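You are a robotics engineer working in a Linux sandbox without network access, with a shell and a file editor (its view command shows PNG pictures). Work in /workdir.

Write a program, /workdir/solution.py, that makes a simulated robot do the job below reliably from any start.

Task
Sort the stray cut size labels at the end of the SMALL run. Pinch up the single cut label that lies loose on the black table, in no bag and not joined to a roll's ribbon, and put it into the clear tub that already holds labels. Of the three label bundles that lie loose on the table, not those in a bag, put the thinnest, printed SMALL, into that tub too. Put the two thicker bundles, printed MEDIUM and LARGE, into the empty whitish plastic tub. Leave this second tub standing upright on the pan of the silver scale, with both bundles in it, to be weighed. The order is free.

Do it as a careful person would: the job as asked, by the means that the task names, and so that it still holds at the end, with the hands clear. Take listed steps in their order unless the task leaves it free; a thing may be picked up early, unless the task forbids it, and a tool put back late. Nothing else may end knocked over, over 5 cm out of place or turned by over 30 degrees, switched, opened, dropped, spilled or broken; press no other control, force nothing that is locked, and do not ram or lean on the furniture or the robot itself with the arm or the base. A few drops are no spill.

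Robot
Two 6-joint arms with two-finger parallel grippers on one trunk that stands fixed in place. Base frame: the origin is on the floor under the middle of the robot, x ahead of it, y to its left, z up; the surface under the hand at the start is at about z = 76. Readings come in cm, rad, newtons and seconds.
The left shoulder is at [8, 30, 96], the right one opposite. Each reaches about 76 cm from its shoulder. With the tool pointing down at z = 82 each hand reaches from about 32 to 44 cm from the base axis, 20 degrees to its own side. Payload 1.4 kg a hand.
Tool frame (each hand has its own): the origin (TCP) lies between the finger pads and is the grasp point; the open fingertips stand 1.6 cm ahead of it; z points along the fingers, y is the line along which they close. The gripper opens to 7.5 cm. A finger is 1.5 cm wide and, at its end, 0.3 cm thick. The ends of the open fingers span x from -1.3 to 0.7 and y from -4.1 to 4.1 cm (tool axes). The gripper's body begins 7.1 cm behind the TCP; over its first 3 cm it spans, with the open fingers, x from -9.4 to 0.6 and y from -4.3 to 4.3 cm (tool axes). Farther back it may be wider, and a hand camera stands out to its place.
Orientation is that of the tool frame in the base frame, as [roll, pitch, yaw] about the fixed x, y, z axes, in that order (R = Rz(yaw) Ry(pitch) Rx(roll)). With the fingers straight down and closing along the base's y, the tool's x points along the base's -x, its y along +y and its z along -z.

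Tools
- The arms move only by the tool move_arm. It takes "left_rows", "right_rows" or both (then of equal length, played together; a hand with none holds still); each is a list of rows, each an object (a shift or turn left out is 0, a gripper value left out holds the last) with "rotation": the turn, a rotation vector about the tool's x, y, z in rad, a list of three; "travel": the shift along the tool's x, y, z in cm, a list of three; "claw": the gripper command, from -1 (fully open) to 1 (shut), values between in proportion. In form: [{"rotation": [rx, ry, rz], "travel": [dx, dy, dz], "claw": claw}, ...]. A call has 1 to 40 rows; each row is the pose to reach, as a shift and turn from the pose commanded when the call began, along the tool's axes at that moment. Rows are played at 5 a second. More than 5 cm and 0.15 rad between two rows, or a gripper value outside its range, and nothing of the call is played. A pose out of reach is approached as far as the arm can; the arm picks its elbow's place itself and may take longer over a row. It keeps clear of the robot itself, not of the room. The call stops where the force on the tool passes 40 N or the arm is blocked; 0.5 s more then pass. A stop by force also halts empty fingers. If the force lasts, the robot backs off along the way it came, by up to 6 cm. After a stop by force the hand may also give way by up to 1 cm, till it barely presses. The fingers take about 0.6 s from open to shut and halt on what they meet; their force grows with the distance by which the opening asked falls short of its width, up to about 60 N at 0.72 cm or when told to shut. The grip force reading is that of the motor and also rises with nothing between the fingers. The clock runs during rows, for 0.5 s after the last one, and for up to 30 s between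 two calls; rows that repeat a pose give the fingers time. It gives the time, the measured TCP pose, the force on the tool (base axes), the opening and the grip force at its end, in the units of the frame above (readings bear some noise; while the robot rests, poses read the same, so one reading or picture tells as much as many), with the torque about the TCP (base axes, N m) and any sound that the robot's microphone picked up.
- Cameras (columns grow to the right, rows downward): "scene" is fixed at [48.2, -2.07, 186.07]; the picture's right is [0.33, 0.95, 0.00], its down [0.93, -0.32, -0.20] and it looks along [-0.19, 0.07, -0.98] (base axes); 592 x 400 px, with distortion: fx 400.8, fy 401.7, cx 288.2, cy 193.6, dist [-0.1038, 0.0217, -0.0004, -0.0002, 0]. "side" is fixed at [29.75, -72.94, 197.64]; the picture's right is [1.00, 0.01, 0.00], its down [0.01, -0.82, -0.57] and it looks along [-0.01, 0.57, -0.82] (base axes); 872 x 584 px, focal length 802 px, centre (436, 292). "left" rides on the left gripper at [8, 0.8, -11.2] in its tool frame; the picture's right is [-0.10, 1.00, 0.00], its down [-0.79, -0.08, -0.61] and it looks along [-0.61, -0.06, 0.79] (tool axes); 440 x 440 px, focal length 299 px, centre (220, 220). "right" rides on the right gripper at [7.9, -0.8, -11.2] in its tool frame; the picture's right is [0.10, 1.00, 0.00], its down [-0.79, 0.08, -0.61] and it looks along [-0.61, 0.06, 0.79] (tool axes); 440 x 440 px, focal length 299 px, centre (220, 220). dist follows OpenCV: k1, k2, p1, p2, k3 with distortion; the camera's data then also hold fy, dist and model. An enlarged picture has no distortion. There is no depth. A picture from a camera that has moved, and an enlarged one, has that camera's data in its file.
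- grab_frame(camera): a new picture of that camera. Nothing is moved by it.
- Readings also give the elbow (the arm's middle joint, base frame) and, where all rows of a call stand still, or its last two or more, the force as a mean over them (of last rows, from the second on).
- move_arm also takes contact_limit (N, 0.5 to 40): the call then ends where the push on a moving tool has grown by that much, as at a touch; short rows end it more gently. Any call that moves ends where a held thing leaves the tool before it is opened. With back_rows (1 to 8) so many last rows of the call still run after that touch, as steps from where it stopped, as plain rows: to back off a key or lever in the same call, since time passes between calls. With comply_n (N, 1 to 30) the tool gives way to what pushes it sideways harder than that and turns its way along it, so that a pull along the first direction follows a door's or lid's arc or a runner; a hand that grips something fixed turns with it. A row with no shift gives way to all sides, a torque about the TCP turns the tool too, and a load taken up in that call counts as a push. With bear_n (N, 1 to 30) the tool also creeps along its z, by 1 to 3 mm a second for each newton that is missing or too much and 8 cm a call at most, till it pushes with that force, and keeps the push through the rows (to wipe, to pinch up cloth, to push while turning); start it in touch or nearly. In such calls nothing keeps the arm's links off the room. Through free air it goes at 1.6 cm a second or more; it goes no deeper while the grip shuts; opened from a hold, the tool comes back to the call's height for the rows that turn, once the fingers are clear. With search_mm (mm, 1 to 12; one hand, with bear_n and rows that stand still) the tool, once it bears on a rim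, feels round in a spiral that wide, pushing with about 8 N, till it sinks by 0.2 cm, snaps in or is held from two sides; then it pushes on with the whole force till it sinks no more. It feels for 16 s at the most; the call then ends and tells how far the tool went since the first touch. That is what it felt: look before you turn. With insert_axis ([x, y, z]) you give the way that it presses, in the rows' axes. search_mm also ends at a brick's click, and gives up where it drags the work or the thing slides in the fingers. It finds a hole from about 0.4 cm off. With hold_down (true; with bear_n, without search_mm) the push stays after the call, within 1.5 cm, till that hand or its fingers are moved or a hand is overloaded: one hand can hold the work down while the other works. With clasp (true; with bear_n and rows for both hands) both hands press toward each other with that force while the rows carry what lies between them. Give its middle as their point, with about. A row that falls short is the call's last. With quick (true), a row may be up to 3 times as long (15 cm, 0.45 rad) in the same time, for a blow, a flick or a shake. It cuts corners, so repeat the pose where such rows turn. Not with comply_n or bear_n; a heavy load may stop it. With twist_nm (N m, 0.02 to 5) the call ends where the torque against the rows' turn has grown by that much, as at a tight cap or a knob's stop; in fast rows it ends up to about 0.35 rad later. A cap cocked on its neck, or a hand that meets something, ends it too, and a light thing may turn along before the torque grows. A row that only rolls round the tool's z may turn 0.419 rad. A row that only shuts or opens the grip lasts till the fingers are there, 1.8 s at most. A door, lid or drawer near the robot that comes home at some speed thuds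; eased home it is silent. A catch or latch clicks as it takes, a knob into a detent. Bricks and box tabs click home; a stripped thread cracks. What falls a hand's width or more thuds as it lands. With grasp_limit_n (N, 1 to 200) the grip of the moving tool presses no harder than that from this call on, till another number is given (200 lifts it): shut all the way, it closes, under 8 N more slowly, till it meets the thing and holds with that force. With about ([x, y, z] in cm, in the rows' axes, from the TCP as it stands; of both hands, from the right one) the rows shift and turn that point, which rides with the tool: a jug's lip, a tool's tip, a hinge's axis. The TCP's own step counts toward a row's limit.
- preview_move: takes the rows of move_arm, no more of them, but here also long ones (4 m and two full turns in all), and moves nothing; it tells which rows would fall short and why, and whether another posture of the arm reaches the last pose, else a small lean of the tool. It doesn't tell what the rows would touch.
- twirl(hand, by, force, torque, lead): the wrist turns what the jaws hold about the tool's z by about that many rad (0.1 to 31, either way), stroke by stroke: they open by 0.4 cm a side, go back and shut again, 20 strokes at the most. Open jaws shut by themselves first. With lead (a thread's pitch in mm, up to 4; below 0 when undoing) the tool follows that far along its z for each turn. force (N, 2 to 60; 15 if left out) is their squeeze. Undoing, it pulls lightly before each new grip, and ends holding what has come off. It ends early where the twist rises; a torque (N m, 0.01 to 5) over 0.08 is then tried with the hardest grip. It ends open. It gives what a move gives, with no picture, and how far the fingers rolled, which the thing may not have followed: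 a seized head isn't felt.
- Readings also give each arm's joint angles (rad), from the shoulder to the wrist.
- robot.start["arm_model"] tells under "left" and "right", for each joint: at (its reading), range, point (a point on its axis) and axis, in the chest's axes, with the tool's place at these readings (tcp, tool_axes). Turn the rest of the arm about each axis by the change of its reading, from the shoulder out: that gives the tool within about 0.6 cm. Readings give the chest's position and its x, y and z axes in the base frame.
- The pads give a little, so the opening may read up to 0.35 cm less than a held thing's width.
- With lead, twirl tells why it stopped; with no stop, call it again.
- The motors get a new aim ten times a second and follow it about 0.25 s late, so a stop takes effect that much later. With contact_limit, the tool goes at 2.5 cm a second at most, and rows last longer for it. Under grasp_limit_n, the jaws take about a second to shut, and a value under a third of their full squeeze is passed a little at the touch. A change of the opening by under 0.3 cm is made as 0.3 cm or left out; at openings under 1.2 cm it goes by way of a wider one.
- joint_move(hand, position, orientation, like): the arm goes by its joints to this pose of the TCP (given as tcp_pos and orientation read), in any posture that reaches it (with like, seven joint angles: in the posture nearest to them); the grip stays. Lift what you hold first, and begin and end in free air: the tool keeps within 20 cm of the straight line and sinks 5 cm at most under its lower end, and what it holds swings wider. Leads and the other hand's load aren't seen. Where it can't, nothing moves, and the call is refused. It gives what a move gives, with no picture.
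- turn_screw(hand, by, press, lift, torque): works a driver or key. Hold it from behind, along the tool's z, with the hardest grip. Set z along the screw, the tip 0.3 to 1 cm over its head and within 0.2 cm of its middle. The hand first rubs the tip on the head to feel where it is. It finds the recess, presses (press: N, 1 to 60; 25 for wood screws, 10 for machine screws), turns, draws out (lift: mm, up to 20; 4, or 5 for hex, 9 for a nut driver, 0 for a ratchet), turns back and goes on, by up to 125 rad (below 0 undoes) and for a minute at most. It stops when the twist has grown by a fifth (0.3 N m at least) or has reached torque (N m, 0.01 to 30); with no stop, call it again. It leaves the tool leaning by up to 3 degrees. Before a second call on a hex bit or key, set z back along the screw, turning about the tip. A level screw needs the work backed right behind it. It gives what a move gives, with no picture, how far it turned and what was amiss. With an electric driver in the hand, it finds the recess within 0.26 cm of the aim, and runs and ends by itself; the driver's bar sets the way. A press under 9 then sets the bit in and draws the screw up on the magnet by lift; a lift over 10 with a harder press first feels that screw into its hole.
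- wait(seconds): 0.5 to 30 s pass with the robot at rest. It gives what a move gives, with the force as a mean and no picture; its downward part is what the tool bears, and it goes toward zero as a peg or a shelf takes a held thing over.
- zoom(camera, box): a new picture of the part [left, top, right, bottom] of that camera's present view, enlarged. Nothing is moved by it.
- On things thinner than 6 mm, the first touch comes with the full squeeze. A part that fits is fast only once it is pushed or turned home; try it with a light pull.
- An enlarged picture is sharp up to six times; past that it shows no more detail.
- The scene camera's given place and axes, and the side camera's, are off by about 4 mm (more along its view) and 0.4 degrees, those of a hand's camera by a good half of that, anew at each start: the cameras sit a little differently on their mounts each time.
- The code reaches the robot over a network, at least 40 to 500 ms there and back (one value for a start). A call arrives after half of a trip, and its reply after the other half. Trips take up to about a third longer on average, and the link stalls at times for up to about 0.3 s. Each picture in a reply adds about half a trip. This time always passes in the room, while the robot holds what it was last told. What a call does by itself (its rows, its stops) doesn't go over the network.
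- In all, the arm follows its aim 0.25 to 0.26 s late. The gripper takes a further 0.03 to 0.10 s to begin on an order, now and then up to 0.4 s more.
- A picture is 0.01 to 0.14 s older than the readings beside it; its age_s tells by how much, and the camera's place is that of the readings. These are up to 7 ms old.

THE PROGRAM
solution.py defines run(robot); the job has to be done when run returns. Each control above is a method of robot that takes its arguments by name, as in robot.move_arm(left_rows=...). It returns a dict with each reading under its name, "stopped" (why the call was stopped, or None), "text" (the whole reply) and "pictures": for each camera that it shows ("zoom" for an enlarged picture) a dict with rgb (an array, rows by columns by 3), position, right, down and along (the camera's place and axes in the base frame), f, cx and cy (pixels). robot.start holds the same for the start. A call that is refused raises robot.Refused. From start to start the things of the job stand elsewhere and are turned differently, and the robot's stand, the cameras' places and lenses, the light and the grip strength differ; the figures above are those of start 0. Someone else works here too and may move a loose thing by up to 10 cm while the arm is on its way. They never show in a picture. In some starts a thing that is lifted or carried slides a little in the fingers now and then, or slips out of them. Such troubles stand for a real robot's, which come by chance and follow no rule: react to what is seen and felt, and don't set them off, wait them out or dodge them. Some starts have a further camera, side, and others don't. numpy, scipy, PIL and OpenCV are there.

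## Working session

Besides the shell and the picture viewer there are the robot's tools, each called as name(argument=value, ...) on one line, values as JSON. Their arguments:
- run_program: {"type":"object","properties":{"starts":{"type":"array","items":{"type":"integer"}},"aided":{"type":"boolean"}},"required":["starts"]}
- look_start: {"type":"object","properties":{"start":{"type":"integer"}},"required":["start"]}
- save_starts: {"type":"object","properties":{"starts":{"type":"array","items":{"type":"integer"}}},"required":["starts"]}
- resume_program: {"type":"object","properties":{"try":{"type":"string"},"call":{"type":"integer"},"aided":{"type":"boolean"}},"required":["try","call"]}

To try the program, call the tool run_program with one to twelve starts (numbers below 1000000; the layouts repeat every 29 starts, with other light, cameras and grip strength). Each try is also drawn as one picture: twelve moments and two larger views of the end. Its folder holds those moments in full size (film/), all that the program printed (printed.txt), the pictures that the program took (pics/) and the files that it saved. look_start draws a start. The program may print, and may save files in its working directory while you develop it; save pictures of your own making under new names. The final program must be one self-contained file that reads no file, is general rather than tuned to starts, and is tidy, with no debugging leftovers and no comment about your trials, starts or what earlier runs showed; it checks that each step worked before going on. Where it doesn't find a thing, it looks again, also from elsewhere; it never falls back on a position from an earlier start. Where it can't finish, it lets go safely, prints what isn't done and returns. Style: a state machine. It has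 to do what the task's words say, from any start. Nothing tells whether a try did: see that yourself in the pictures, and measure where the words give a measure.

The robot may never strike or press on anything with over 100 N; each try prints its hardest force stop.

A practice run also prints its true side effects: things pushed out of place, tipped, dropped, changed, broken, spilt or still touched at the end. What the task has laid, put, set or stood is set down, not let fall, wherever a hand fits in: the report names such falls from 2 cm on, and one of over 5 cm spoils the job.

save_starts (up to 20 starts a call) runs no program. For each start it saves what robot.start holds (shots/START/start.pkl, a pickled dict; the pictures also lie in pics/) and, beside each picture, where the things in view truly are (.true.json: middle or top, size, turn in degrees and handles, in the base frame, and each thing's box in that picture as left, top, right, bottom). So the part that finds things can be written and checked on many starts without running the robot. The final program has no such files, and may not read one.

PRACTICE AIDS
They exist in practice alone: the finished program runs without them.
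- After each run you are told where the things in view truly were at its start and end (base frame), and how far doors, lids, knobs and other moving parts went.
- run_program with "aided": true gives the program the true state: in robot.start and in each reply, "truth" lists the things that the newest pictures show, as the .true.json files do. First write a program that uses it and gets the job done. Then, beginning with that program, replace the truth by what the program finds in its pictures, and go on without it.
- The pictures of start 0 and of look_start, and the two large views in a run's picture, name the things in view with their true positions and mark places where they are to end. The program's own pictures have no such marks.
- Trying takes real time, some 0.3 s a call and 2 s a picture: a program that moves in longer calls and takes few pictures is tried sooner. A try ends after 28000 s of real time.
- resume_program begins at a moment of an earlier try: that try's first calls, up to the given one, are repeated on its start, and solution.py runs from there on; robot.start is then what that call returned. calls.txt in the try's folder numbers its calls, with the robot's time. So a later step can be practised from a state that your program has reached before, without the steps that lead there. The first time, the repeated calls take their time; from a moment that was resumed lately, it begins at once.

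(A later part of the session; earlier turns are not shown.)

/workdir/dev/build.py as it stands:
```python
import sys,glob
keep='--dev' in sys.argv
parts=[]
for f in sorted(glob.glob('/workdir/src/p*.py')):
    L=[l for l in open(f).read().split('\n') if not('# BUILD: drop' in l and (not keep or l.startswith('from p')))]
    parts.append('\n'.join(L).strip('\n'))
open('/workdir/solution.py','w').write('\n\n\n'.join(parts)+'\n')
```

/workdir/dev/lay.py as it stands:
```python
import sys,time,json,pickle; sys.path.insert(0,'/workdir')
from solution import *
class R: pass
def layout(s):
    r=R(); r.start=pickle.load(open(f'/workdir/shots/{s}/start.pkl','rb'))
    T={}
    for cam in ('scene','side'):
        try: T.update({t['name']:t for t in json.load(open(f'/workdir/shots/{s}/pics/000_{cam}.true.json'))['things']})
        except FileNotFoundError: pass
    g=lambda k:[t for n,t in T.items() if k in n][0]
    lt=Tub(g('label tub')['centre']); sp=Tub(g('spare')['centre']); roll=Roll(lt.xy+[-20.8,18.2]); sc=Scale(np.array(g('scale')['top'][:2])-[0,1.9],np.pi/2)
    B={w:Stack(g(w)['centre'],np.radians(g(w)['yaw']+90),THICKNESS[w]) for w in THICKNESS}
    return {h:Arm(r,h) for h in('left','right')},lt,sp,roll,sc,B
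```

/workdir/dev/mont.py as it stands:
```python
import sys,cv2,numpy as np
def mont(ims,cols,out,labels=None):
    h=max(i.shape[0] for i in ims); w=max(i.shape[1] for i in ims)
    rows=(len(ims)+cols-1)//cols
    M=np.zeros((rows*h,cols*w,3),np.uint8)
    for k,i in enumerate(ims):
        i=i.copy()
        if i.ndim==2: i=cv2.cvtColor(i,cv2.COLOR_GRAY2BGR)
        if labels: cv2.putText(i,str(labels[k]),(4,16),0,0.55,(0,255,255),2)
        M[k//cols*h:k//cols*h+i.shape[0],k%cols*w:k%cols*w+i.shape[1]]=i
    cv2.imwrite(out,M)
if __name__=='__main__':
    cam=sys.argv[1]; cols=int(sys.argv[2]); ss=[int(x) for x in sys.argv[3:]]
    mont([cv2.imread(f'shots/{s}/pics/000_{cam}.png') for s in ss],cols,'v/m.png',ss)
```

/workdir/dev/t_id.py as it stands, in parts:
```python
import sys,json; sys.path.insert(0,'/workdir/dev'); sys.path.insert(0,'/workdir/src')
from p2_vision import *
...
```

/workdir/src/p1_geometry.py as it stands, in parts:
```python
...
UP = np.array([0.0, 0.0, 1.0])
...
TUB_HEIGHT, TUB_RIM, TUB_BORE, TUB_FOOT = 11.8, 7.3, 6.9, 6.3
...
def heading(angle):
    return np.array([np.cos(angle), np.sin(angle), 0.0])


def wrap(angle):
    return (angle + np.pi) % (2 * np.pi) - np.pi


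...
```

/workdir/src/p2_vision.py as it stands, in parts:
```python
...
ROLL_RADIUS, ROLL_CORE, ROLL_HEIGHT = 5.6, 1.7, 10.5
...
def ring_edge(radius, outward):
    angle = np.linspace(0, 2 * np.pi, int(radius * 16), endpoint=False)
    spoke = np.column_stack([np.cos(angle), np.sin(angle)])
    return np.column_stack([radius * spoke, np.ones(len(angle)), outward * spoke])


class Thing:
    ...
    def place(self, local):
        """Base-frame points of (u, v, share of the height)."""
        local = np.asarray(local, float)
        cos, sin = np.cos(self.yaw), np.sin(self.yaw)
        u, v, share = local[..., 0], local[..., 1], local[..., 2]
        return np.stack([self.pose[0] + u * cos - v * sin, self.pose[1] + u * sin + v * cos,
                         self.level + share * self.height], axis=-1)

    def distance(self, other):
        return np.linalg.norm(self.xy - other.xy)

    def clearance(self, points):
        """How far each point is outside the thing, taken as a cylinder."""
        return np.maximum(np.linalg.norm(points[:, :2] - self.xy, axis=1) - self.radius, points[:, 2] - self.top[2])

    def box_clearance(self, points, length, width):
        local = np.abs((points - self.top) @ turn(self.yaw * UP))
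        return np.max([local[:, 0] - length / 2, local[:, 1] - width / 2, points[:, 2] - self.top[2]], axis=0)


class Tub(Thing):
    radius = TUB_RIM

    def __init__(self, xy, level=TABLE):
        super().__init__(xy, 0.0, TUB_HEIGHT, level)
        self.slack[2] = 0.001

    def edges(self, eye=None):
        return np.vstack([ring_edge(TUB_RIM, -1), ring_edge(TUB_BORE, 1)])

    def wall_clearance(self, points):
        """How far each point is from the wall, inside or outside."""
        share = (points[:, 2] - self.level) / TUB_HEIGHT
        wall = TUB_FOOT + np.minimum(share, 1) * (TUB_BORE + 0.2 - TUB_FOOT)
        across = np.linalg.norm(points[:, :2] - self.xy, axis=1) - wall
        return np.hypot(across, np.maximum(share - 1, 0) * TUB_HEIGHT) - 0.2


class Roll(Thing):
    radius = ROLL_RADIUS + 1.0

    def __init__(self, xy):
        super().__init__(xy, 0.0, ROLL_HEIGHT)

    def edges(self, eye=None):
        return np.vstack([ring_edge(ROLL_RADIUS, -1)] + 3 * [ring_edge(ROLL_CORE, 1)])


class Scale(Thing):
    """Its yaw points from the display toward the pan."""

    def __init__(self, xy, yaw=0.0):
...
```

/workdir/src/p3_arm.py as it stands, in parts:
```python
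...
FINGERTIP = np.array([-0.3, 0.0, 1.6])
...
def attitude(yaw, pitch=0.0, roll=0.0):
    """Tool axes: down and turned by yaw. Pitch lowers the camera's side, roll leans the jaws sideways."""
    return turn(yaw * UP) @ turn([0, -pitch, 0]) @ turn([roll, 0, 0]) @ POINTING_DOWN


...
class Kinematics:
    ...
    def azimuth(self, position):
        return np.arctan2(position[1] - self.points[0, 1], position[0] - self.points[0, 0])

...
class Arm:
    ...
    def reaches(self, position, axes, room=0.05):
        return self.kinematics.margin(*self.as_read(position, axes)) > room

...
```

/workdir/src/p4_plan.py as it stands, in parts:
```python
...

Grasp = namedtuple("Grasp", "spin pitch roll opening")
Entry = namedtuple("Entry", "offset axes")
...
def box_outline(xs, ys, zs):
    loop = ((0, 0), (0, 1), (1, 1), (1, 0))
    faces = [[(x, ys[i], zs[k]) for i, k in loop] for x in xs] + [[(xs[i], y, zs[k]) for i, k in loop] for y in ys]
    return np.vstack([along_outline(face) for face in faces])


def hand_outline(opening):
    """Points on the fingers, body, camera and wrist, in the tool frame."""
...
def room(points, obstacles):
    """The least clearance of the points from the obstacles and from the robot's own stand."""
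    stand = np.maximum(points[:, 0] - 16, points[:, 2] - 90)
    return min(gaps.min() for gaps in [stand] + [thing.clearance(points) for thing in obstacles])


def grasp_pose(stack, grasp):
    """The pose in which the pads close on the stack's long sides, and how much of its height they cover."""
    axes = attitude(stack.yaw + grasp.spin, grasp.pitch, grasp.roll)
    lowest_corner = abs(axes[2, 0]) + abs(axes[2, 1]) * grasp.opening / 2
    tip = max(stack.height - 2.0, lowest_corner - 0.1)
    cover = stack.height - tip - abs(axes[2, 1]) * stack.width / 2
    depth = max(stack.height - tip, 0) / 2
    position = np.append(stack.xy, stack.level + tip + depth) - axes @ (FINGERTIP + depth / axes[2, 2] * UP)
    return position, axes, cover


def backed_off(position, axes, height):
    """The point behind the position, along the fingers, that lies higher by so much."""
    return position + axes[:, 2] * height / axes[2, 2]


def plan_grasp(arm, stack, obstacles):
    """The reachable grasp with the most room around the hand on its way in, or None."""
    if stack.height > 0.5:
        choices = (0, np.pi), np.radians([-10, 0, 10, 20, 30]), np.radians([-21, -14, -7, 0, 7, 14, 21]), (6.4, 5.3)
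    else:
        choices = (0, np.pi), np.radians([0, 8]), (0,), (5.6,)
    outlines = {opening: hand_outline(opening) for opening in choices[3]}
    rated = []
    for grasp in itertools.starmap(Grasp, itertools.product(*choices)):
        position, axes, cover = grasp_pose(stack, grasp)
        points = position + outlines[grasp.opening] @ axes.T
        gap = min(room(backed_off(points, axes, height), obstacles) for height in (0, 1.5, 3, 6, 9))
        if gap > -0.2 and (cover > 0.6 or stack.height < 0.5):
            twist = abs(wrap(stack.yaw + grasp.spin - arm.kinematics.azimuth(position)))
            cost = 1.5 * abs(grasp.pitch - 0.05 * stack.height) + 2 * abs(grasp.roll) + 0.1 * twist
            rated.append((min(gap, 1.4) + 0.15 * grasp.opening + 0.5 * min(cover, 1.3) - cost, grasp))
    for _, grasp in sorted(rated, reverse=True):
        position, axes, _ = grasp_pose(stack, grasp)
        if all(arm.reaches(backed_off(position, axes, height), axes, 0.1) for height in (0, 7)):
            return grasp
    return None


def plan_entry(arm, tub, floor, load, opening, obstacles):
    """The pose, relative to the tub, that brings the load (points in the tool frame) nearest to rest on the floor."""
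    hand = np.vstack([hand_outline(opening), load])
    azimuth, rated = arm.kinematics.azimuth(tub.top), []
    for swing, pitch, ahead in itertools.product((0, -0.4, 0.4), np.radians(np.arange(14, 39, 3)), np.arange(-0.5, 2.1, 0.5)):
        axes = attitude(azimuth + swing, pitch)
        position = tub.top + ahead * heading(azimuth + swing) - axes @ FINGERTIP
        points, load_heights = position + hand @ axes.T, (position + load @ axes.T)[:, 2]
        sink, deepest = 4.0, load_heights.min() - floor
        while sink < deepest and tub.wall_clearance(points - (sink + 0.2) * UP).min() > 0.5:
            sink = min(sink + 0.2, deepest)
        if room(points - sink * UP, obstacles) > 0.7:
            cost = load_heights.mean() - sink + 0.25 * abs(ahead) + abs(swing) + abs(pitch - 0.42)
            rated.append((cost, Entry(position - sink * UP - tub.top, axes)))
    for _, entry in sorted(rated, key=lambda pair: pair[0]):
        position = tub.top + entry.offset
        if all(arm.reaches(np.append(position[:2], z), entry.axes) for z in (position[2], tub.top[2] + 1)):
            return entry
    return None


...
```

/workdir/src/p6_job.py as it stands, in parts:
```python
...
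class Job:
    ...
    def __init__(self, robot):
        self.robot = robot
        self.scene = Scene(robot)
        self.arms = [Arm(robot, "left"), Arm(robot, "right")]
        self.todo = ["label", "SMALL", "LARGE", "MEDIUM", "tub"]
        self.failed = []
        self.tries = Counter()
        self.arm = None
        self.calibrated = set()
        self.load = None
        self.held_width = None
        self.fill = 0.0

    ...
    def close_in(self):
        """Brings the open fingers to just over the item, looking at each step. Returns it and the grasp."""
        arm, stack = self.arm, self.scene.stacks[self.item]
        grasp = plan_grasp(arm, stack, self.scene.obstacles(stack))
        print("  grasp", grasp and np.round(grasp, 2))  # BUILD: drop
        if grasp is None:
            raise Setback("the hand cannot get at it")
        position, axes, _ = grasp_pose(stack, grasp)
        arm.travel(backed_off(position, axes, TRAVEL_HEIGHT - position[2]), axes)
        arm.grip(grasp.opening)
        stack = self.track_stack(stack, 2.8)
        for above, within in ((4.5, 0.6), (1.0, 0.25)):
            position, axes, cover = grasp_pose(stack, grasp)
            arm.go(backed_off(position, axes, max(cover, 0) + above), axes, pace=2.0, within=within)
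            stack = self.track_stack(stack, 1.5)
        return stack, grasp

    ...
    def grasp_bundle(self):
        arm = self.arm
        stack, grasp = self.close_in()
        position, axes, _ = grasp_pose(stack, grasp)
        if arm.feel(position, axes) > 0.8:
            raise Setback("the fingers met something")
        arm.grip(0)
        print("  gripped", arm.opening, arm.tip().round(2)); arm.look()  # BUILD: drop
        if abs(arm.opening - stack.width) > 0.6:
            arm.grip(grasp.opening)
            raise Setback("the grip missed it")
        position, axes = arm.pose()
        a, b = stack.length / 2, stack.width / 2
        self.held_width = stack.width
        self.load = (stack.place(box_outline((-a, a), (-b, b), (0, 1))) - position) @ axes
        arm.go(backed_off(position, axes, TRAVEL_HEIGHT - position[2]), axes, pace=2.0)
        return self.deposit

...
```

```bash
cd /workdir && python3 -c "
import sys; sys.path.insert(0,'dev')
from mont import mont; import cv2,os
ims=[];lb=[]
for s in (7,13,14,17,24,25,26,27,19):
    f=f'shots/{s}/pics/000_side.png'
    if os.path.exists(f): ims.append(cv2.imread(f)[60:420,200:640]); lb.append(s)
mont(ims[:6],3,'v/m.png',lb)"
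```

```text
(no output)
```

View /workdir/v/m.png

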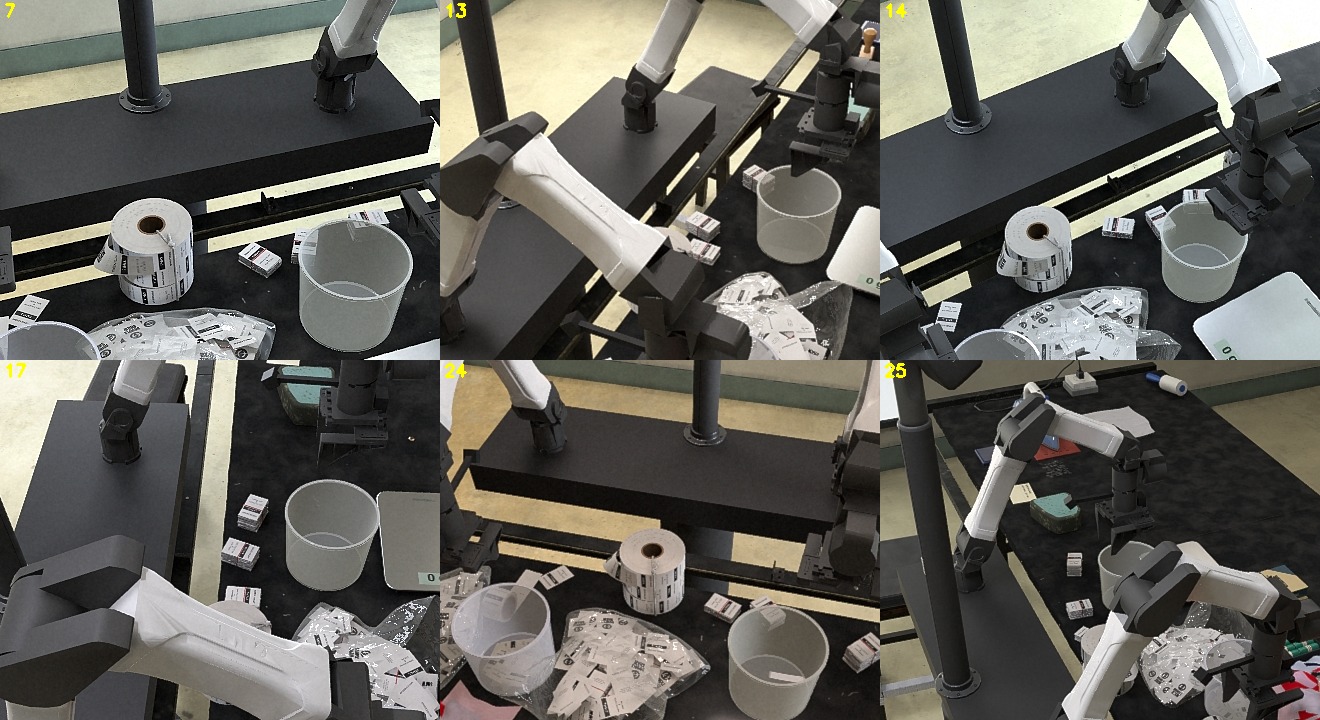

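```bash
cd /workdir && python3 - <<'EOF'
p='src/p4_plan.py'; s=open(p).read()
a=s.index('def grasp_pose'); b=s.index('def backed_off')
s=s[:a]+'''def span(stack, spin):
    """The stack's size between the jaws."""
    return stack.length if abs(np.sin(spin)) > 0.5 else stack.width


def grasp_pose(stack, grasp):
    """The pose in which the pads close on the stack's sides, and how much of its height they cover."""
    axes = attitude(stack.yaw + grasp.spin, grasp.pitch, grasp.roll)
    lowest_corner = abs(axes[2, 0]) + abs(axes[2, 1]) * grasp.opening / 2
    tip = max(stack.height - 2.0, lowest_corner - 0.1)
    cover = stack.height - tip - abs(axes[2, 1]) * span(stack, grasp.spin) / 2
    depth = max(stack.height - tip, 0) / 2
    middle = stack.place([0, 0, 0]) + (tip + depth) * UP + grasp.shift * heading(stack.yaw + grasp.spin)
    return middle - axes @ (FINGERTIP + depth / axes[2, 2] * UP), axes, cover


'''+s[b:]
a=s.index('def plan_grasp'); b=s.index('def plan_entry')
s=s[:a]+'''def grasp_choices(stack):
    if stack.height < 0.5:
        return [Grasp(spin, pitch, 0, 0, 5.6) for spin in (0, np.pi) for pitch in (0, 0.14)]
    leans = itertools.product(np.radians([-10, 0, 10, 20, 30]), np.radians([-21, -14, -7, 0, 7, 14, 21]))
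    return [Grasp(spin, pitch, roll, shift, opening)
            for (pitch, roll), spin in itertools.product(leans, np.arange(4) * np.pi / 2)
            for shift in ((0, -1, 1) if span(stack, spin + np.pi / 2) > 5 else (0,))
            for opening in {min(span(stack, spin) + play, 7.3) for play in (1.8, 2.9)}]


def plan_grasp(arm, stack, obstacles):
    """The best reachable grasp, chiefly by the room around the hand on its way in: (merit, grasp)."""
    outlines, rated = {}, []
    obstacles = [thing for thing in obstacles if thing.distance(stack) < 25]
    for grasp in grasp_choices(stack):
        position, axes, cover = grasp_pose(stack, grasp)
        twist = abs(wrap(stack.yaw + grasp.spin - arm.kinematics.azimuth(position)))
        if twist > 2.1 or (cover < 0.7 and stack.height > 0.5):
            continue
        if grasp.opening not in outlines:
            outlines[grasp.opening] = hand_outline(grasp.opening)
        points = position + outlines[grasp.opening] @ axes.T
        gap = min(room(backed_off(points, axes, height), obstacles) for height in (0, 2, 4.5, 8))
        width = span(stack, grasp.spin)
        merit = min(gap, 1.3) + min(gap, 0.5) + 0.15 * (grasp.opening - width) + 0.5 * min(cover, 1.3)
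        cost = 1.3 * abs(grasp.pitch - 0.05 * stack.height) + 2 * abs(grasp.roll) + 0.25 * abs(grasp.shift)
        if gap > -0.3:
            rated.append((merit - cost - 0.1 * twist - (1.0 if width > 5 else 0), grasp))
    for merit, grasp in sorted(rated, reverse=True):
        position, axes, _ = grasp_pose(stack, grasp)
        if all(arm.reaches(backed_off(position, axes, height), axes, 0.08) for height in (0, 7)):
            return merit, grasp
    return -np.inf, None


'''+s[b:]
s=s.replace('"spin pitch roll opening"','"spin pitch roll shift opening"')
open(p,'w').write(s)
p='src/p2_vision.py'; s=open(p).read()
a=s.index('    def wall_clearance'); b=s.index('class Roll')
s=s[:a]+'''    def beyond_wall(self, points):
        """How far each point is outside the middle of the wall, and how far above the rim."""
        wall = np.interp(points[:, 2], (self.level, self.top[2]), (TUB_FOOT, TUB_BORE + 0.2))
        return np.linalg.norm(points[:, :2] - self.xy, axis=1) - wall, points[:, 2] - self.top[2]

    def clearance(self, points):
        across, above = self.beyond_wall(points)
        return np.maximum(across - 0.2, above)

    def wall_clearance(self, points):
        across, above = self.beyond_wall(points)
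        return np.hypot(across, np.maximum(above, 0)) - 0.2


'''+s[b:]
s=s.replace("    radius = TUB_RIM\n\n","").replace("    radius = ROLL_RADIUS + 1.0\n\n","")
a=s.index('    def clearance(self, points):\n        """How far each point is outside the thing'); b=s.index('    def box_clearance')
s=s[:a]+s[b:]
s=s.replace('''        return np.vstack([ring_edge(ROLL_RADIUS, -1)] + 3 * [ring_edge(ROLL_CORE, 1)])
''','''        return np.vstack([ring_edge(ROLL_RADIUS, -1)] + 3 * [ring_edge(ROLL_CORE, 1)])

    def clearance(self, points):
        across = np.linalg.norm(points[:, :2] - self.xy, axis=1) - ROLL_RADIUS
        return np.maximum(across, points[:, 2] - self.top[2]) - 0.3
''')
open(p,'w').write(s)
p='src/p6_job.py'; s=open(p).read()
s=s.replace("grasp = plan_grasp(arm, stack, self.scene.obstacles(stack))","_, grasp = plan_grasp(arm, stack, self.scene.obstacles(stack))")
s=s.replace("if abs(arm.opening - stack.width) > 0.6:","if abs(arm.opening - span(stack, grasp.spin)) > 0.6:").replace("self.held_width = stack.width","self.held_width = span(stack, grasp.spin)")
open(p,'w').write(s)
EOF
python3 dev/build.py --dev; cat > dev/t_plan.py <<'EOF'
import sys; sys.path.insert(0,'/workdir/dev')
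from lay import *
for s in range(29):
    A,lt,sp,roll,sc,B=layout(s); o=[]; t0=time.time()
    for w in('SMALL','LARGE','MEDIUM'):
        b=B.pop(w); a=A['right' if w=='SMALL' else 'left']; ob=[lt,sp,roll,sc,*B.values()]
        m,gr=plan_grasp(a,b,ob)
        if gr is None: o.append(w+' NONE'); continue
        p,ax,c=grasp_pose(b,gr); gap=room(p+hand_outline(gr.opening)@ax.T,ob); wd=span(b,gr.spin)
        o.append('%s%s %d/%d/%d g%.1f'%(w[0],'*' if wd>5 else '',np.degrees(gr.pitch).round(),np.degrees(gr.roll).round(),gr.shift,gap))
        if wd>5:
          for fl in {'SMALL':[76.7],'LARGE':[76.3,78.7],'MEDIUM':[76.3,79.5]}[w]:
            load=(b.place(box_outline((-2.8,2.8),(-1.75,1.75),(0,1)))-p)@ax; t=lt if w=='SMALL' else sp
            e=plan_entry(a,t,fl,load,6.3,[roll]); z=(t.top+e.offset+load@e.axes.T)[:,2]
            o.append('[p%d fall %.1f]'%(np.degrees(np.arccos(-e.axes[2,2])).round(),z.mean()-fl-b.height/2))
    print(s,*o,'%.0fs'%(time.time()-t0),sep=' | ')
EOF
python3 dev/t_plan.py
```

```text
0 | S 0/-7/0 g0.7 | L 30/0/0 g2.5 | M 10/-7/0 g1.1 | 0s
1 | S 10/0/0 g0.9 | L 10/-14/0 g1.5 | M 10/0/0 g1.7 | 0s
2 | S 20/0/0 g1.1 | L 10/0/0 g6.3 | M 10/14/0 g1.5 | 0s
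3 | S* 0/-7/0 g1.2 | [p23 fall 3.5] | L 0/0/0 g1.4 | M 10/7/0 g1.4 | 1s
4 | S 0/0/0 g1.5 | L 10/0/0 g2.3 | M -10/0/0 g1.7 | 1s
5 | S 10/0/0 g1.1 | L -10/0/0 g1.3 | M 10/0/-1 g0.6 | 0s
6 | S 10/0/0 g1.3 | L 20/0/-1 g0.8 | M 10/0/0 g2.5 | 0s
7 | S 10/7/0 g0.8 | L 10/0/0 g4.3 | M* -10/0/0 g1.8 | [p23 fall 3.9] | [p23 fall 0.8] | 1s
8 | S 20/0/-1 g1.4 | L 10/0/0 g5.5 | M 10/-7/0 g1.7 | 0s
9 | S 0/-7/0 g1.0 | L 10/0/0 g4.3 | M 10/21/0 g1.3 | 0s
10 | S -10/0/0 g1.5 | L 10/0/0 g3.7 | M 20/0/-1 g1.3 | 0s
11 | S 0/0/-1 g0.8 | L -10/0/1 g1.3 | M 10/0/0 g2.8 | 1s
12 | S 10/0/-1 g0.9 | L 10/0/0 g5.1 | M -10/0/0 g1.7 | 0s
13 | S -10/0/0 g0.5 | L 10/-14/-1 g1.6 | M* 10/0/0 g2.8 | [p23 fall 3.8] | [p23 fall 0.6] | 1s
14 | S 10/0/0 g0.3 | L 10/0/0 g2.3 | M* 10/14/0 g0.9 | [p23 fall 3.4] | [p17 fall 0.8] | 1s
15 | S 10/0/0 g1.7 | L 10/0/0 g2.9 | M 10/-14/0 g1.2 | 0s
16 | S 20/0/0 g1.1 | L 10/0/0 g2.0 | M -10/0/0 g1.7 | 1s
17 | S 0/0/1 g0.7 | L 10/0/0 g2.1 | M* 10/7/0 g1.4 | [p23 fall 3.7] | [p23 fall 0.7] | 1s
18 | S 10/0/0 g0.5 | L* 10/-21/0 g1.2 | [p23 fall 3.0] | [p17 fall 1.1] | M 0/0/0 g1.2 | 1s
19 | S 0/-7/-1 g0.5 | L* -10/0/0 g1.8 | [p23 fall 3.1] | [p23 fall 0.7] | M 20/0/-1 g0.6 | 1s
20 | S 0/0/-1 g1.1 | L 0/0/0 g2.0 | M 10/0/0 g2.2 | 0s
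21 | S 10/0/0 g2.1 | L 30/0/-1 g1.4 | M 10/0/0 g2.6 | 0s
22 | S -10/0/-1 g1.4 | L 10/-7/0 g1.3 | M 20/0/0 g1.8 | 0s
23 | S 10/0/-1 g1.0 | L 10/0/0 g3.3 | M 0/0/0 g1.7 | 1s
24 | S* 0/0/0 g0.6 | [p23 fall 3.9] | L 10/0/0 g1.6 | M -10/0/0 g1.7 | 1s
25 | S 0/0/0 g1.1 | L 10/0/0 g4.1 | M* 0/14/0 g1.3 | [p23 fall 3.5] | [p14 fall 1.0] | 1s
26 | S 10/0/0 g1.2 | L 0/0/0 g2.0 | M* -10/0/0 g1.6 | [p23 fall 3.9] | [p23 fall 0.8] | 1s
27 | S 0/0/-1 g1.0 | L* 10/0/0 g2.8 | [p23 fall 3.1] | [p23 fall 0.7] | M* -10/14/0 g1.5 | [p23 fall 3.4] | [p17 fall 1.3] | 1s
28 | S 10/0/0 g2.0 | L 10/0/0 g1.9 | M 30/-14/-1 g1.1 | 0s
```

```bash
cd /workdir && cat > dev/t_plan.py <<'EOF'
import sys; sys.path.insert(0,'/workdir/dev')
from lay import *
for s in range(29):
    A,lt,sp,roll,sc,B=layout(s); o=[]
    for k in range(3):
        names=[w for w in B if w!='SMALL'] or ['SMALL']; a=A['right' if k==2 else 'left']
        P=[]
        for w in names:
            ob=[lt,roll,sc,*[x for n,x in B.items() if n!=w]]+([sp] if k<2 else [])
            P.append((*plan_grasp(a,B[w],ob),w,ob))
        m,gr,w,ob=max(P,key=lambda x:x[0]); b=B.pop(w)
        if gr is None: o.append(w+' NONE'); continue
        p,ax,c=grasp_pose(b,gr); gap=room(p+hand_outline(gr.opening)@ax.T,ob); wd=span(b,gr.spin)
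        o.append('%s%s %d/%d/%d g%.1f'%(w[0],'*' if wd>5 else '',np.degrees(gr.pitch).round(),np.degrees(gr.roll).round(),gr.shift,gap))
    print(s,*o,sep='|',end='\n' if s%2 else '    ')
EOF
python3 dev/t_plan.py
python3 - <<'EOF'
p='/workdir/src/p6_job.py'; s=open(p).read()
s=s.replace('self.todo = ["label", "SMALL", "LARGE", "MEDIUM", "tub"]','self.todo = ["label", "LARGE", "MEDIUM", "tub", "SMALL"]')
open(p,'w').write(s)
EOF
python3 dev/build.py --dev
```

```text
0|L 30/0/0 g2.5|M 10/-7/0 g1.1|S 0/0/0 g1.2    1|M 10/0/0 g1.7|L 10/-14/0 g1.5|S 0/0/0 g1.1
2|L 10/0/0 g6.3|M 10/14/0 g1.5|S 0/0/0 g1.2    3|L 0/0/0 g1.4|M 10/7/0 g1.4|S 0/0/1 g1.7
4|L 10/0/0 g2.3|M -10/0/0 g1.7|S 0/0/0 g2.2    5|L -10/0/0 g1.3|M 10/0/-1 g0.6|S 10/0/0 g1.1
6|M 10/0/0 g2.2|L 20/0/-1 g0.9|S 0/0/0 g1.7    7|L 10/0/0 g4.3|M* 0/0/0 g0.7|S 0/0/0 g2.4
8|L 10/0/0 g5.5|M 10/-7/0 g1.7|S 10/0/0 g3.9    9|L 10/0/0 g4.3|M 10/21/0 g1.3|S 0/0/0 g1.1
10|L 10/0/0 g3.7|M 20/0/-1 g1.3|S 0/0/0 g2.9    11|M 10/0/0 g2.8|L -10/0/1 g1.3|S 0/0/0 g1.1
12|L 10/0/0 g5.1|M 0/0/0 g0.6|S 0/-7/0 g1.4    13|L 10/-14/-1 g1.6|M* 0/0/0 g1.4|S 0/0/0 g1.2
14|L 10/0/0 g2.3|M* 10/14/0 g0.9|S 10/0/1 g1.0    15|L 10/0/0 g2.9|M 10/-14/0 g1.2|S 10/0/0 g1.7
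16|L 10/0/0 g2.0|M -10/0/0 g1.1|S 0/0/0 g1.2    17|L 10/0/0 g2.1|M* 10/7/0 g1.4|S 0/0/0 g1.1
18|M 0/0/0 g1.2|L* 10/-21/0 g1.2|S 10/0/0 g1.1    19|M 20/0/-1 g0.5|L* -10/0/0 g1.8|S 0/0/0 g1.1
20|L 0/0/0 g2.0|M 10/0/-1 g0.8|S 0/0/0 g1.1    21|M 10/0/0 g1.3|L 30/0/-1 g1.4|S 10/0/0 g2.3
22|L 10/-7/0 g1.3|M 20/0/0 g1.8|S 0/7/0 g6.3    23|L 10/0/0 g3.3|M 0/0/0 g1.7|S 0/0/0 g2.5
24|L 10/0/0 g1.6|M 0/14/0 g1.3|S* -10/0/0 g1.2    25|L 10/0/0 g4.1|M* 0/14/0 g1.3|S 0/0/0 g1.1
26|L 0/0/0 g2.0|M* -10/0/0 g1.6|S 0/0/0 g2.1    27|L* 10/0/0 g2.8|M* 0/14/0 g0.9|S 0/0/0 g1.1
28|L 10/0/0 g1.9|M 30/-14/-1 g1.1|S 0/0/0 g2.5    
```

run_program(starts=[4], aided=true)

```text
start 4: the program ran to its end; ended at 413 s after 297 calls; force stops 0; side effects: none; picture: runs/010_start4/film.png
truly, at the start (base frame, cm): single cut label middle [32.5, -25.0, 76.0], its own corners [[31.4, -21.9, 76.0], [29.2, -24.6, 76.0], [33.6, -28.1, 76.1], [35.8, -25.3, 76.0]], 100% lying open; label tub middle [52.3, -24.2, 81.9], turned -90.0 degrees; bundle of 100 SMALL labels middle [33.7, 7.5, 76.8], turned -102.0 degrees; bundle of 150 MEDIUM labels middle [40.7, 15.1, 77.2], turned -44.0 degrees; spare tub middle [45.9, 27.6, 81.9], turned -179.0 degrees; bundle of 200 LARGE labels middle [33.1, 18.7, 77.6], turned 28.0 degrees; kitchen scale pan top [64.0, 21.8, 77.8], turned 0.0 degrees; fourth label of the ribbon middle [43.1, -30.7, 80.9], its own corners [[41.0, -28.7, 80.1], [40.5, -32.2, 80.1], [45.3, -32.8, 80.3], [45.8, -29.3, 80.3]], 99% lying open; label roll middle [43.1, -30.7, 78.7], turned -97.0 degrees; third label of the ribbon middle [45.2, -31.0, 77.8], its own corners [[45.8, -29.3, 80.3], [45.4, -32.8, 80.3], [43.2, -32.5, 76.0], [43.7, -29.1, 76.0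]], 54% lying open; second label of the ribbon middle [40.6, -30.4, 76.0], its own corners [[43.6, -29.1, 76.0], [43.2, -32.5, 76.0], [37.6, -31.8, 76.0], [38.1, -28.4, 76.0]], 100% lying open; end label of the ribbon middle [35.0, -29.7, 76.0], its own corners [[38.0, -28.4, 76.0], [37.6, -31.8, 76.0], [32.0, -31.1, 76.0], [32.4, -27.7, 76.0]], 100% lying open; care label middle [41.2, -38.0, 76.2], its own corners [[44.5, -38.6, 76.0], [43.3, -35.4, 76.1], [38.0, -37.2, 76.1], [39.2, -40.5, 76.2]], 100% lying open; brand label middle [45.1, -36.6, 76.1], its own corners [[48.3, -37.3, 76.1], [47.2, -34.0, 76.1], [41.8, -35.8, 76.2], [43.0, -39.1, 76.2]], 100% lying open; care label middle [38.1, -39.8, 76.7], its own corners [[35.1, -38.4, 76.6], [35.4, -41.8, 76.6], [41.0, -41.2, 76.4], [40.6, -37.7, 76.3]], 100% lying open; brand label middle [44.2, -38.8, 76.7], its own corners [[43.4, -35.5, 76.3], [41.0, -38.0, 76.4], [44.9, -42.0, 76.8], [47.4, -39.5, 77.0]], 100% lying open
truly, at the end (base frame, cm): single cut label middle [54.2, -22.7, 77.2], its own corners [[51.7, -24.1, 76.8], [52.2, -23.5, 76.8], [57.2, -21.9, 77.3], [54.7, -20.9, 79.1]], 66% lying open; label tub middle [52.3, -24.2, 81.9], turned -90.0 degrees; bundle of 100 SMALL labels middle [53.9, -24.4, 77.6], turned -81.0 degrees; bundle of 150 MEDIUM labels middle [64.2, 21.7, 79.4], turned 65.0 degrees; spare tub middle [63.1, 22.5, 83.7], turned 165.0 degrees; bundle of 200 LARGE labels middle [33.3, 27.4, 77.6], turned 29.0 degrees; kitchen scale pan top [64.0, 21.8, 77.8], turned 0.0 degrees; brand label middle [38.9, -42.9, 76.1], its own corners [[38.4, -39.6, 76.0], [35.7, -41.9, 76.1], [39.4, -46.1, 76.1], [42.0, -43.9, 76.1]], 100% lying open; concrete weight middle [43.2, 56.1,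 78.6], turned -90.0 degrees; care label middle [38.1, -39.8, 76.7], its own corners [[35.1, -38.4, 76.6], [35.4, -41.8, 76.6], [41.0, -41.2, 76.4], [40.6, -37.7, 76.3]], 100% lying open; size label middle [38.0, -39.9, 76.3], its own corners [[34.8, -39.2, 76.7], [35.9, -42.5, 76.5], [41.3, -40.6, 76.3], [40.1, -37.3, 76.2]], 100% lying open; size label middle [40.0, -41.7, 76.8], its own corners [[39.2, -44.8, 76.7], [42.5, -43.7, 76.4], [40.8, -38.4, 77.2], [37.5, -39.5, 77.4]], 100% lying open; care label middle [41.8, -47.0, 76.2], its own corners [[42.6, -50.2, 76.3], [45.1, -47.7, 76.3], [41.1, -43.7, 76.0], [38.6, -46.2, 76.1]], 100% lying open; care label middle [40.3, -42.3, 76.2], its own corners [[38.2, -39.7, 76.2], [37.0, -43.0, 76.2], [42.3, -44.9, 76.2], [43.5, -41.6, 76.2]], 100% lying open; care label middle [42.6, -43.6, 76.4], its own corners [[45.4, -45.3, 76.4], [45.3, -41.8, 76.6], [39.7, -42.0, 76.3], [39.8, -45.5, 76.1]], 100% lying open; care label middle [43.9, -48.2, 76.2], its own corners [[46.5, -50.2, 76.0], [46.9, -46.8, 76.1], [41.3, -46.0, 76.0], [40.9, -49.6, 76.2]], 100% lying open
truly, parts that move: kitchen scale tare button slides from 0 (shut) to 2 (open) mm: -0 at the start, -0 to -0 on the way, -0 at the end; top thread box lid turns from 0 (shut) to 150 (open) degrees: -0 at the start, -0 to -0 on the way, -0 at the end
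nd): the force on the tool changed by as much as was asked; the commanded pose now l
   stop right [33.4  8.6 78.2] [0.4, 1.0, 0.7] 6.34 stopped in row 2 (right hand): the force on the tool changed by as much as was asked; the commanded pose now l
SMALL: the fingers met something
recover ['SMALL'] 341.2 38
survey ['SMALL'] 344.8 38
  tub [62.9 22.7 89.6] 0.82 0.97 4.0
  tub [ 52.4 -24.   87.8] 0.67 0.91 8.0
  stack LARGE [33.2 27.4] m 0.94 0.94 s 0.98 LARGE [0.43 0.27 0.83] red 0.33 dark 1.00
  stack SMALL [33.6  7.6] m 0.94 0.92 s 1.00 SMALL [0.87 0.26 0.3 ] red 0.34 dark 1.00
  stack label [ 35.1 -29.6] m 0.73 0.68 s 0.82 LARGE [0.29 0.28 0.31] red 0.00 dark 0.81
  stack label [22.3  0.7] m 0.65 0.57 s 0.28 MEDIUM [0.02 0.27 0.17] red 0.00 dark 0.53
  stack label [27.1 17.9] m 0.64 0.64 s 0.41 SMALL [0.26 0.19 0.21] red 0.01 dark 0.32
  stack label [ 42.6 -32. ] m 0.63 0.56 s 0.42 SMALL [0.88 0.26 0.27] red 0.01 dark 0.40
  stack label [26.1 44.8] m 0.61 0.63 s 0.38 LARGE [0.05 0.05 0.21] red 0.01 dark 0.47
  stack label [27. 38.] m 0.60 0.60 s 0.39 LARGE [0.23 0.26 0.29] red 0.08 dark 0.31
grasp_bundle ['SMALL'] 350.2 41
  grasp [0.  0.  0.  0.  6.4]
  see [33.82  8.71  6.06] 0.96 1.0 [ 0.8  1.4 -0. ] 0.1 [34.4  7.  93.3]
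  see [33.6   8.76  6.06] 0.95 1.0 [ 0.6  1.4 -0. ] 0.07 [33.8  8.8 82.6]
  see [33.52  8.78  6.06] 0.92 1.0 [ 0.6  1.5 -0. ] 0.05 [33.6  8.9 78.6]
  gripped 3.41 [33.5   8.89 76.19]
deposit ['SMALL'] 376.8 41
  entry [ 0.5  0.1 -7.9] [ 0.48  0.06 -0.87] low 0.38
  rim [ 52.58 -23.94] 0.58 0.68 [ 0.2  1.2 -0. ] -0.64 [ 48.5 -24.2  93.9]
  rim [ 52.45 -23.84] 0.58 0.75 [ 0.1  1.9 -0. ] -0.48 [ 54.2 -23.8  91.3]
  rim [ 52.39 -23.72] 0.58 0.65 [ 0.9  2.2 -0. ] -0.59 [ 54.1 -23.7  86.5]
  down 0.05 [ 53.83 -23.53  78.58] [0.7, -0.4, 1.9] 3.41
survey [] 401.9 42
  tub [62.9 22.7 89.6] 0.82 0.97 3.9
  tub [ 52.4 -24.   87.8] 0.68 0.95 10.6
  stack LARGE [33.2 27.4] m 0.94 0.94 s 0.98 LARGE [0.43 0.28 0.82] red 0.33 dark 1.00
  stack label [ 35.1 -29.6] m 0.73 0.69 s 0.82 SMALL [0.32 0.27 0.31] red 0.01 dark 0.81
  stack label [22.3  0.6] m 0.66 0.57 s 0.28 MEDIUM [0.01 0.29 0.18] red 0.01 dark 0.56
  stack label [26.2 17.9] m 0.64 0.64 s 0.42 SMALL [0.26 0.19 0.21] red 0.01 dark 0.31
  stack label [ 42.6 -32. ] m 0.64 0.56 s 0.42 SMALL [0.88 0.27 0.27] red 0.01 dark 0.40
  stack label [26.1 44.8] m 0.61 0.63 s 0.38 LARGE [0.03 0.02 0.21] red 0.01 dark 0.47
  stack label [27. 38.] m 0.61 0.60 s 0.38 LARGE [0.23 0.27 0.29] red 0.08 dark 0.31
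```

```bash
cd /workdir && grep -v "^  stack\|^  tub \|^  see\|^  rim \[" runs/010_start4/printed.txt | sed 's/stopped in row//; s/the force on the tool changed by as much.*/touch/' | cut -c1-130 | head -80
```

```text
survey ['label'] None 1
  scale [63.8 22.  77.8] 0.93 1.0 [110.   0.]
pinch_label ['label'] 22.7 4
  grasp [0.  0.  0.  0.  5.6]
  bear [ 32.44 -24.76  75.66] [-2.1, -1.0, 9.1]
   stop right [ 32.1 -25.   75.8] [0.0, -0.4, 1.0] 3.25  7 (right hand): the held thing left the tool; the commanded pose is now t
   stop right [ 32.1 -25.   75.8] [0.7, -0.4, 1.0] 1.3  6 (right hand): the held thing left the tool; the commanded pose is now th
  pinched 0.16
deposit ['label'] 46.0 5
  entry [ 0.   0.  -8.3] [ 0.43  0.06 -0.9 ] low 0.27
  down 0.16 [ 53.29 -23.3   78.09] [0.0, -0.7, 2.8] 0.16
survey ['LARGE'] 70.2 5
grasp_bundle ['LARGE'] 85.0 8
  grasp [3.14 0.17 0.   0.   6.4 ]
LARGE: it is not where it was
recover ['LARGE'] 92.8 9
survey ['LARGE'] 96.5 9
grasp_bundle ['LARGE'] 101.9 12
  grasp [3.14 0.17 0.37 0.   5.3 ]
   stop left [33.7 26.8 77.9] [-1.7, 1.1, 0.8] 5.3  3 (left hand): touch
   stop left [33.9 26.8 77.8] [0.5, -0.7, 3.1] 5.3  2 (left hand): touch
LARGE: the fingers met something
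recover ['LARGE'] 125.6 13
survey ['LARGE'] 129.6 13
grasp_bundle ['LARGE'] 135.0 17
  grasp [3.14 0.17 0.37 0.   5.3 ]
   stop left [33.7 26.8 77.9] [0.1, 0.0, 0.0] 5.3  3 (left hand): touch
   stop left [33.7 26.8 77.9] [2.7, -3.2, 0.1] 5.3  2 (left hand): touch
LARGE: the fingers met something
recover ['LARGE'] 158.5 17
survey ['LARGE'] 162.6 17
survey ['MEDIUM'] 168.0 21
grasp_bundle ['MEDIUM'] 168.0 24
  grasp [ 3.14 -0.17  0.    0.    6.4 ]
  gripped 3.41 [40.61 14.69 76.84]
deposit ['MEDIUM'] 206.1 25
  entry [ 0.5 -0.  -7.9] [ 0.48 -0.03 -0.87] low 0.01
  down 0.09 [48.12 27.15 78.65] [-3.4, 1.2, 3.4] 3.41
survey ['tub'] 232.3 26
lift_tub ['tub'] 235.8 29
  carry [3.93 1.   0.45 0.  ]
tub: the tub is not where it was
recover ['tub'] 258.9 30
survey ['tub'] 262.8 30
lift_tub ['tub'] 267.8 34
  carry [3.93 1.   0.45 0.  ]
  rim gripped 0.39 [43.17 21.1  85.52]
  over pan [-0.76  1.08] 0.64 0.39
  over pan [-0.19  0.17] 0.64 0.39
   stop left [59.4 16.7 88.1] [-4.3, 0.1, -2.1] 0.39  2 (left hand): touch
   stop left [59.2 16.7 87.9] [-6.5, 1.6, -1.3] 0.39  2 (left hand): touch
  set 1.3 [-6.5, 1.6, -1.3]
survey ['SMALL'] 314.3 35
grasp_bundle ['SMALL'] 74.2 37
  grasp [0.  0.  0.  0.  6.4]
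   stop right [33.4  8.6 78.1] [0.3, -0.7, -0.4] 6.34  2 (right hand): touch
   stop right [33.4  8.6 78.2] [0.4, 1.0, 0.7] 6.34  2 (right hand): touch
SMALL: the fingers met something
recover ['SMALL'] 341.2 38
survey ['SMALL'] 344.8 38
grasp_bundle ['SMALL'] 350.2 41
  grasp [0.  0.  0.  0.  6.4]
  gripped 3.41 [33.5   8.89 76.19]
deposit ['SMALL'] 376.8 41
  entry [ 0.5  0.1 -7.9] [ 0.48  0.06 -0.87] low 0.38
  down 0.05 [ 53.83 -23.53  78.58] [0.7, -0.4, 1.9] 3.41
survey [] 401.9 42
```

```bash
cd /workdir && grep -n "^  rim \[\|^  tub \|^  see\|^lift_tub\|^deposit\|^grasp" runs/010_start4/printed.txt | cut -c1-100 | sed -n '12,50p'
```

```text
32:  tub [ 52.4 -24.   87.8] 0.67 0.92 8.0
41:  rim [46.56 27.23] 0.86 0.7 [ 0.3  0.1 -0. ] 0.08 [41.4 28.1 94.5]
42:grasp_bundle ['LARGE'] 85.0 8
44:  see [33.16 17.84  2.08] 0.91 0.86 [ 0.2  0.  -0. ] 0.31 [32.2 21.  93.1]
45:  see [33.27 23.99  2.12] 0.68 0.96 [ 0.2  0.  -0. ] 0.6 [32.6 18.6 84.4]
49:  tub [45.7 27.7 87.8] 0.89 1.0 0.2
50:  tub [ 52.4 -24.   87.8] 0.67 0.91 8.0
59:grasp_bundle ['LARGE'] 101.9 12
61:  see [34.11 26.9   2.08] 0.88 1.0 [ 1.5 -0.4 -0. ] 0.82 [27.2 27.1 93.4]
62:  see [34.02 26.81  2.08] 0.81 0.99 [ 1.9 -0.6 -0. ] 0.78 [32.1 26.8 83.1]
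63:  see [33.99 26.69  2.07] 0.69 0.99 [ 2.1 -0.7 -0. ] 0.77 [33.4 26.6 79.6]
69:  tub [45.7 27.7 87.8] 0.89 1.0 0.2
70:  tub [ 52.4 -24.   87.8] 0.67 0.92 8.0
79:grasp_bundle ['LARGE'] 135.0 17
81:  see [34.37 27.15  2.07] 0.88 1.0 [ 2.6 -0.9  0. ] 0.85 [27.1 27.1 93.3]
82:  see [34.09 26.87  2.07] 0.8 1.0 [ 2.6 -1.1  0. ] 0.83 [32.2 27.1 83.3]
83:  see [34.01 26.68  2.07] 0.68 0.93 [ 2.6 -1.   0. ] 0.81 [33.4 26.8 79.4]
89:  tub [45.7 27.7 87.8] 0.89 1.0 0.2
90:  tub [ 52.4 -24.   87.8] 0.67 0.91 8.0
100:  tub [45.7 27.7 87.8] 0.89 1.0 0.2
101:  tub [ 52.4 -24.   87.8] 0.67 0.9 8.0
110:grasp_bundle ['MEDIUM'] 168.0 24
112:  see [40.62 14.76  0.8 ] 0.95 1.0 [ 1.6 -0.7  0. ] 0.72 [38.8 13.5 92.9]
113:  see [40.42 14.72  0.81] 0.94 1.0 [ 1.4 -0.6  0. ] 0.81 [40.  13.7 83.4]
114:  see [40.29 14.66  0.81] 0.93 1.0 [ 1.3 -0.6  0. ] 0.84 [40.1 14.5 79.3]
116:deposit ['MEDIUM'] 206.1 25
118:  rim [46.57 27.38] 0.67 0.65 [ 0.4  0.2 -0. ] 0.01 [41.7 27.6 94.1]
119:  rim [46.54 27.31] 0.67 0.76 [0.2 0.2 0. ] 0.07 [47.7 27.5 92.2]
120:  rim [46.54 27.25] 0.67 0.7 [0.2 0.1 0. ] 0.05 [48.6 27.3 86.5]
123:  tub [46.4 27.6 87.8] 0.89 1.0 4.7
124:  tub [ 52.4 -24.   87.8] 0.67 0.9 8.0
132:lift_tub ['tub'] 235.8 29
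134:  rim [46.85 27.11] 0.82 0.63 [ 1.3  1.  -0. ] 0.33 [43.1 31.  94.8]
135:  rim [47.16 26.67] 0.82 0.6 [0.8 1.  0. ] 0.3 [43.1 21.6 90.7]
136:  rim [47.2  26.65] 0.82 0.58 [ 0.7  0.8 -0. ] 0.28 [43.  21.1 88.9]
137:  rim [47.33 26.48] 0.82 0.44 [ 0.7  0.8 -0. ] 0.28 [43.  21.1 85.1]
141:  tub [46.4 27.6 87.8] 0.89 1.0 4.7
142:  tub [ 52.4 -24.   87.8] 0.67 0.9 8.0
150:lift_tub ['tub'] 267.8 34
```

View /workdir/runs/010_start4/film.png

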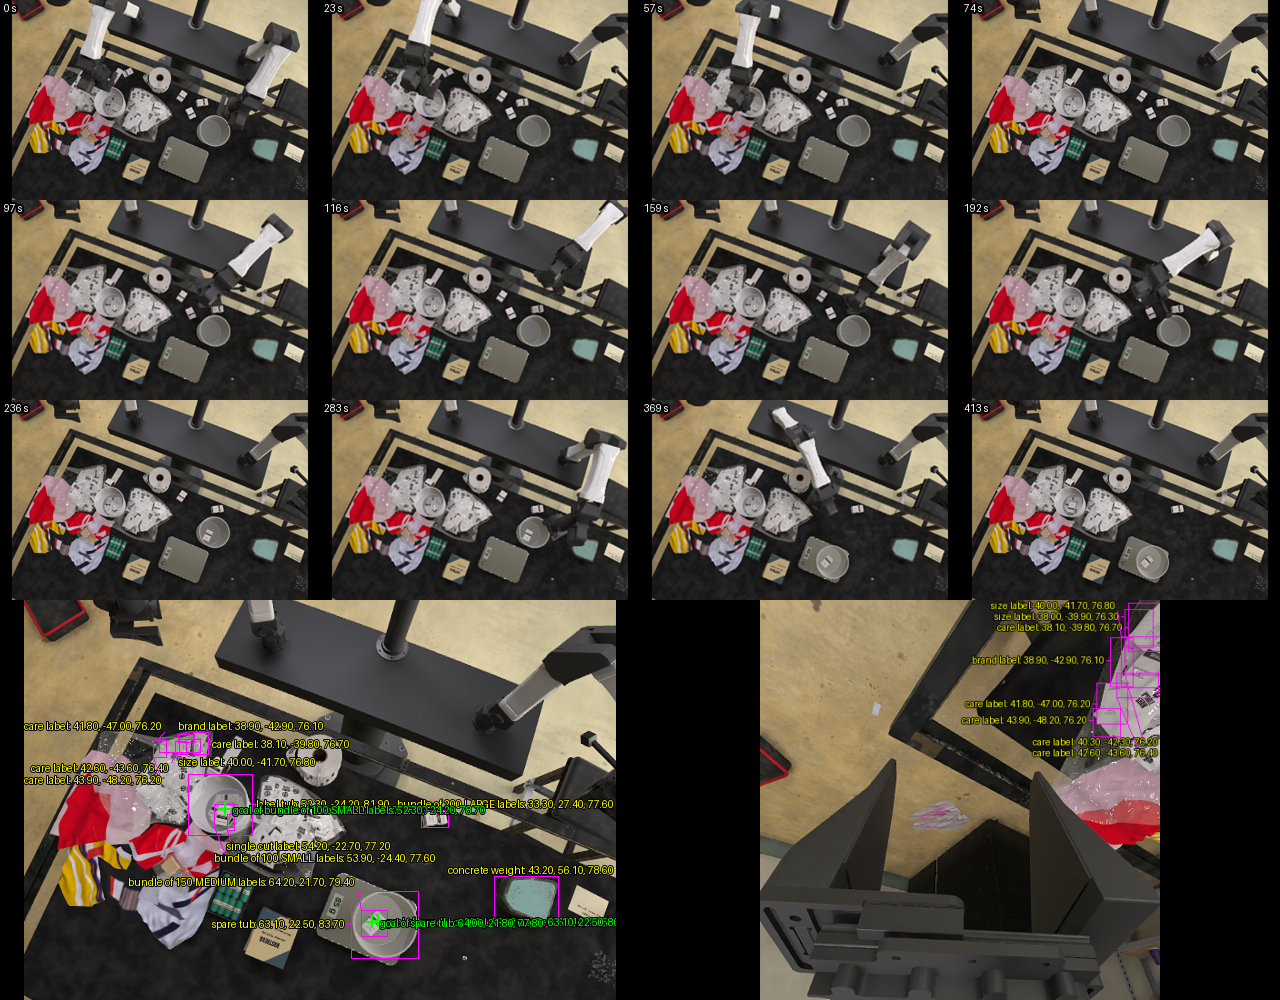

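```bash
cd /workdir && grep -n "grab_frame" runs/010_start4/calls.txt | sed -n '18,34p' | cut -c1-80; ls runs/010_start4/pics/*left.png | xargs -n1 basename | tr '\n' ' '; cat runs/010_start4/pics/$(ls runs/010_start4/pics | grep left.json | tail -1)
```

```text
86:86 120.3 s grab_frame
88:88 122.2 s grab_frame
94:94 135.3 s grab_frame
107:107 150.6 s grab_frame
109:109 153.3 s grab_frame
111:111 155.2 s grab_frame
117:117 168.2 s grab_frame
128:128 176.5 s grab_frame
141:141 194.2 s grab_frame
143:143 197.0 s grab_frame
145:145 199.1 s grab_frame
148:148 203.2 s grab_frame
152:152 213.8 s grab_frame
154:154 215.8 s grab_frame
156:156 219.5 s grab_frame
159:159 224.6 s grab_frame
162:162 228.6 s grab_frame
000_left.png 076_left.png 080_left.png 082_left.png 103_left.png 105_left.png 108_left.png 130_left.png 132_left.png 134_left.png 167_left.png 169_left.png 171_left.png 175_left.png 179_left.png 182_left.png 184_left.png 187_left.png 191_left.png 207_left.png 210_left.png 213_left.png 215_left.png 231_left.png 235_left.png 239_left.png 241_left.png 245_left.png {"position": [33.87, 30.55, 96.74], "right": [0.7608, 0.6407, 0.1037], "down": [0.2101, -0.3944, 0.8946], "along": [0.6141, -0.6587, -0.4346], "f": 299.1, "cx": 220.0, "cy": 220.0, "age_s": 0.044}
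```

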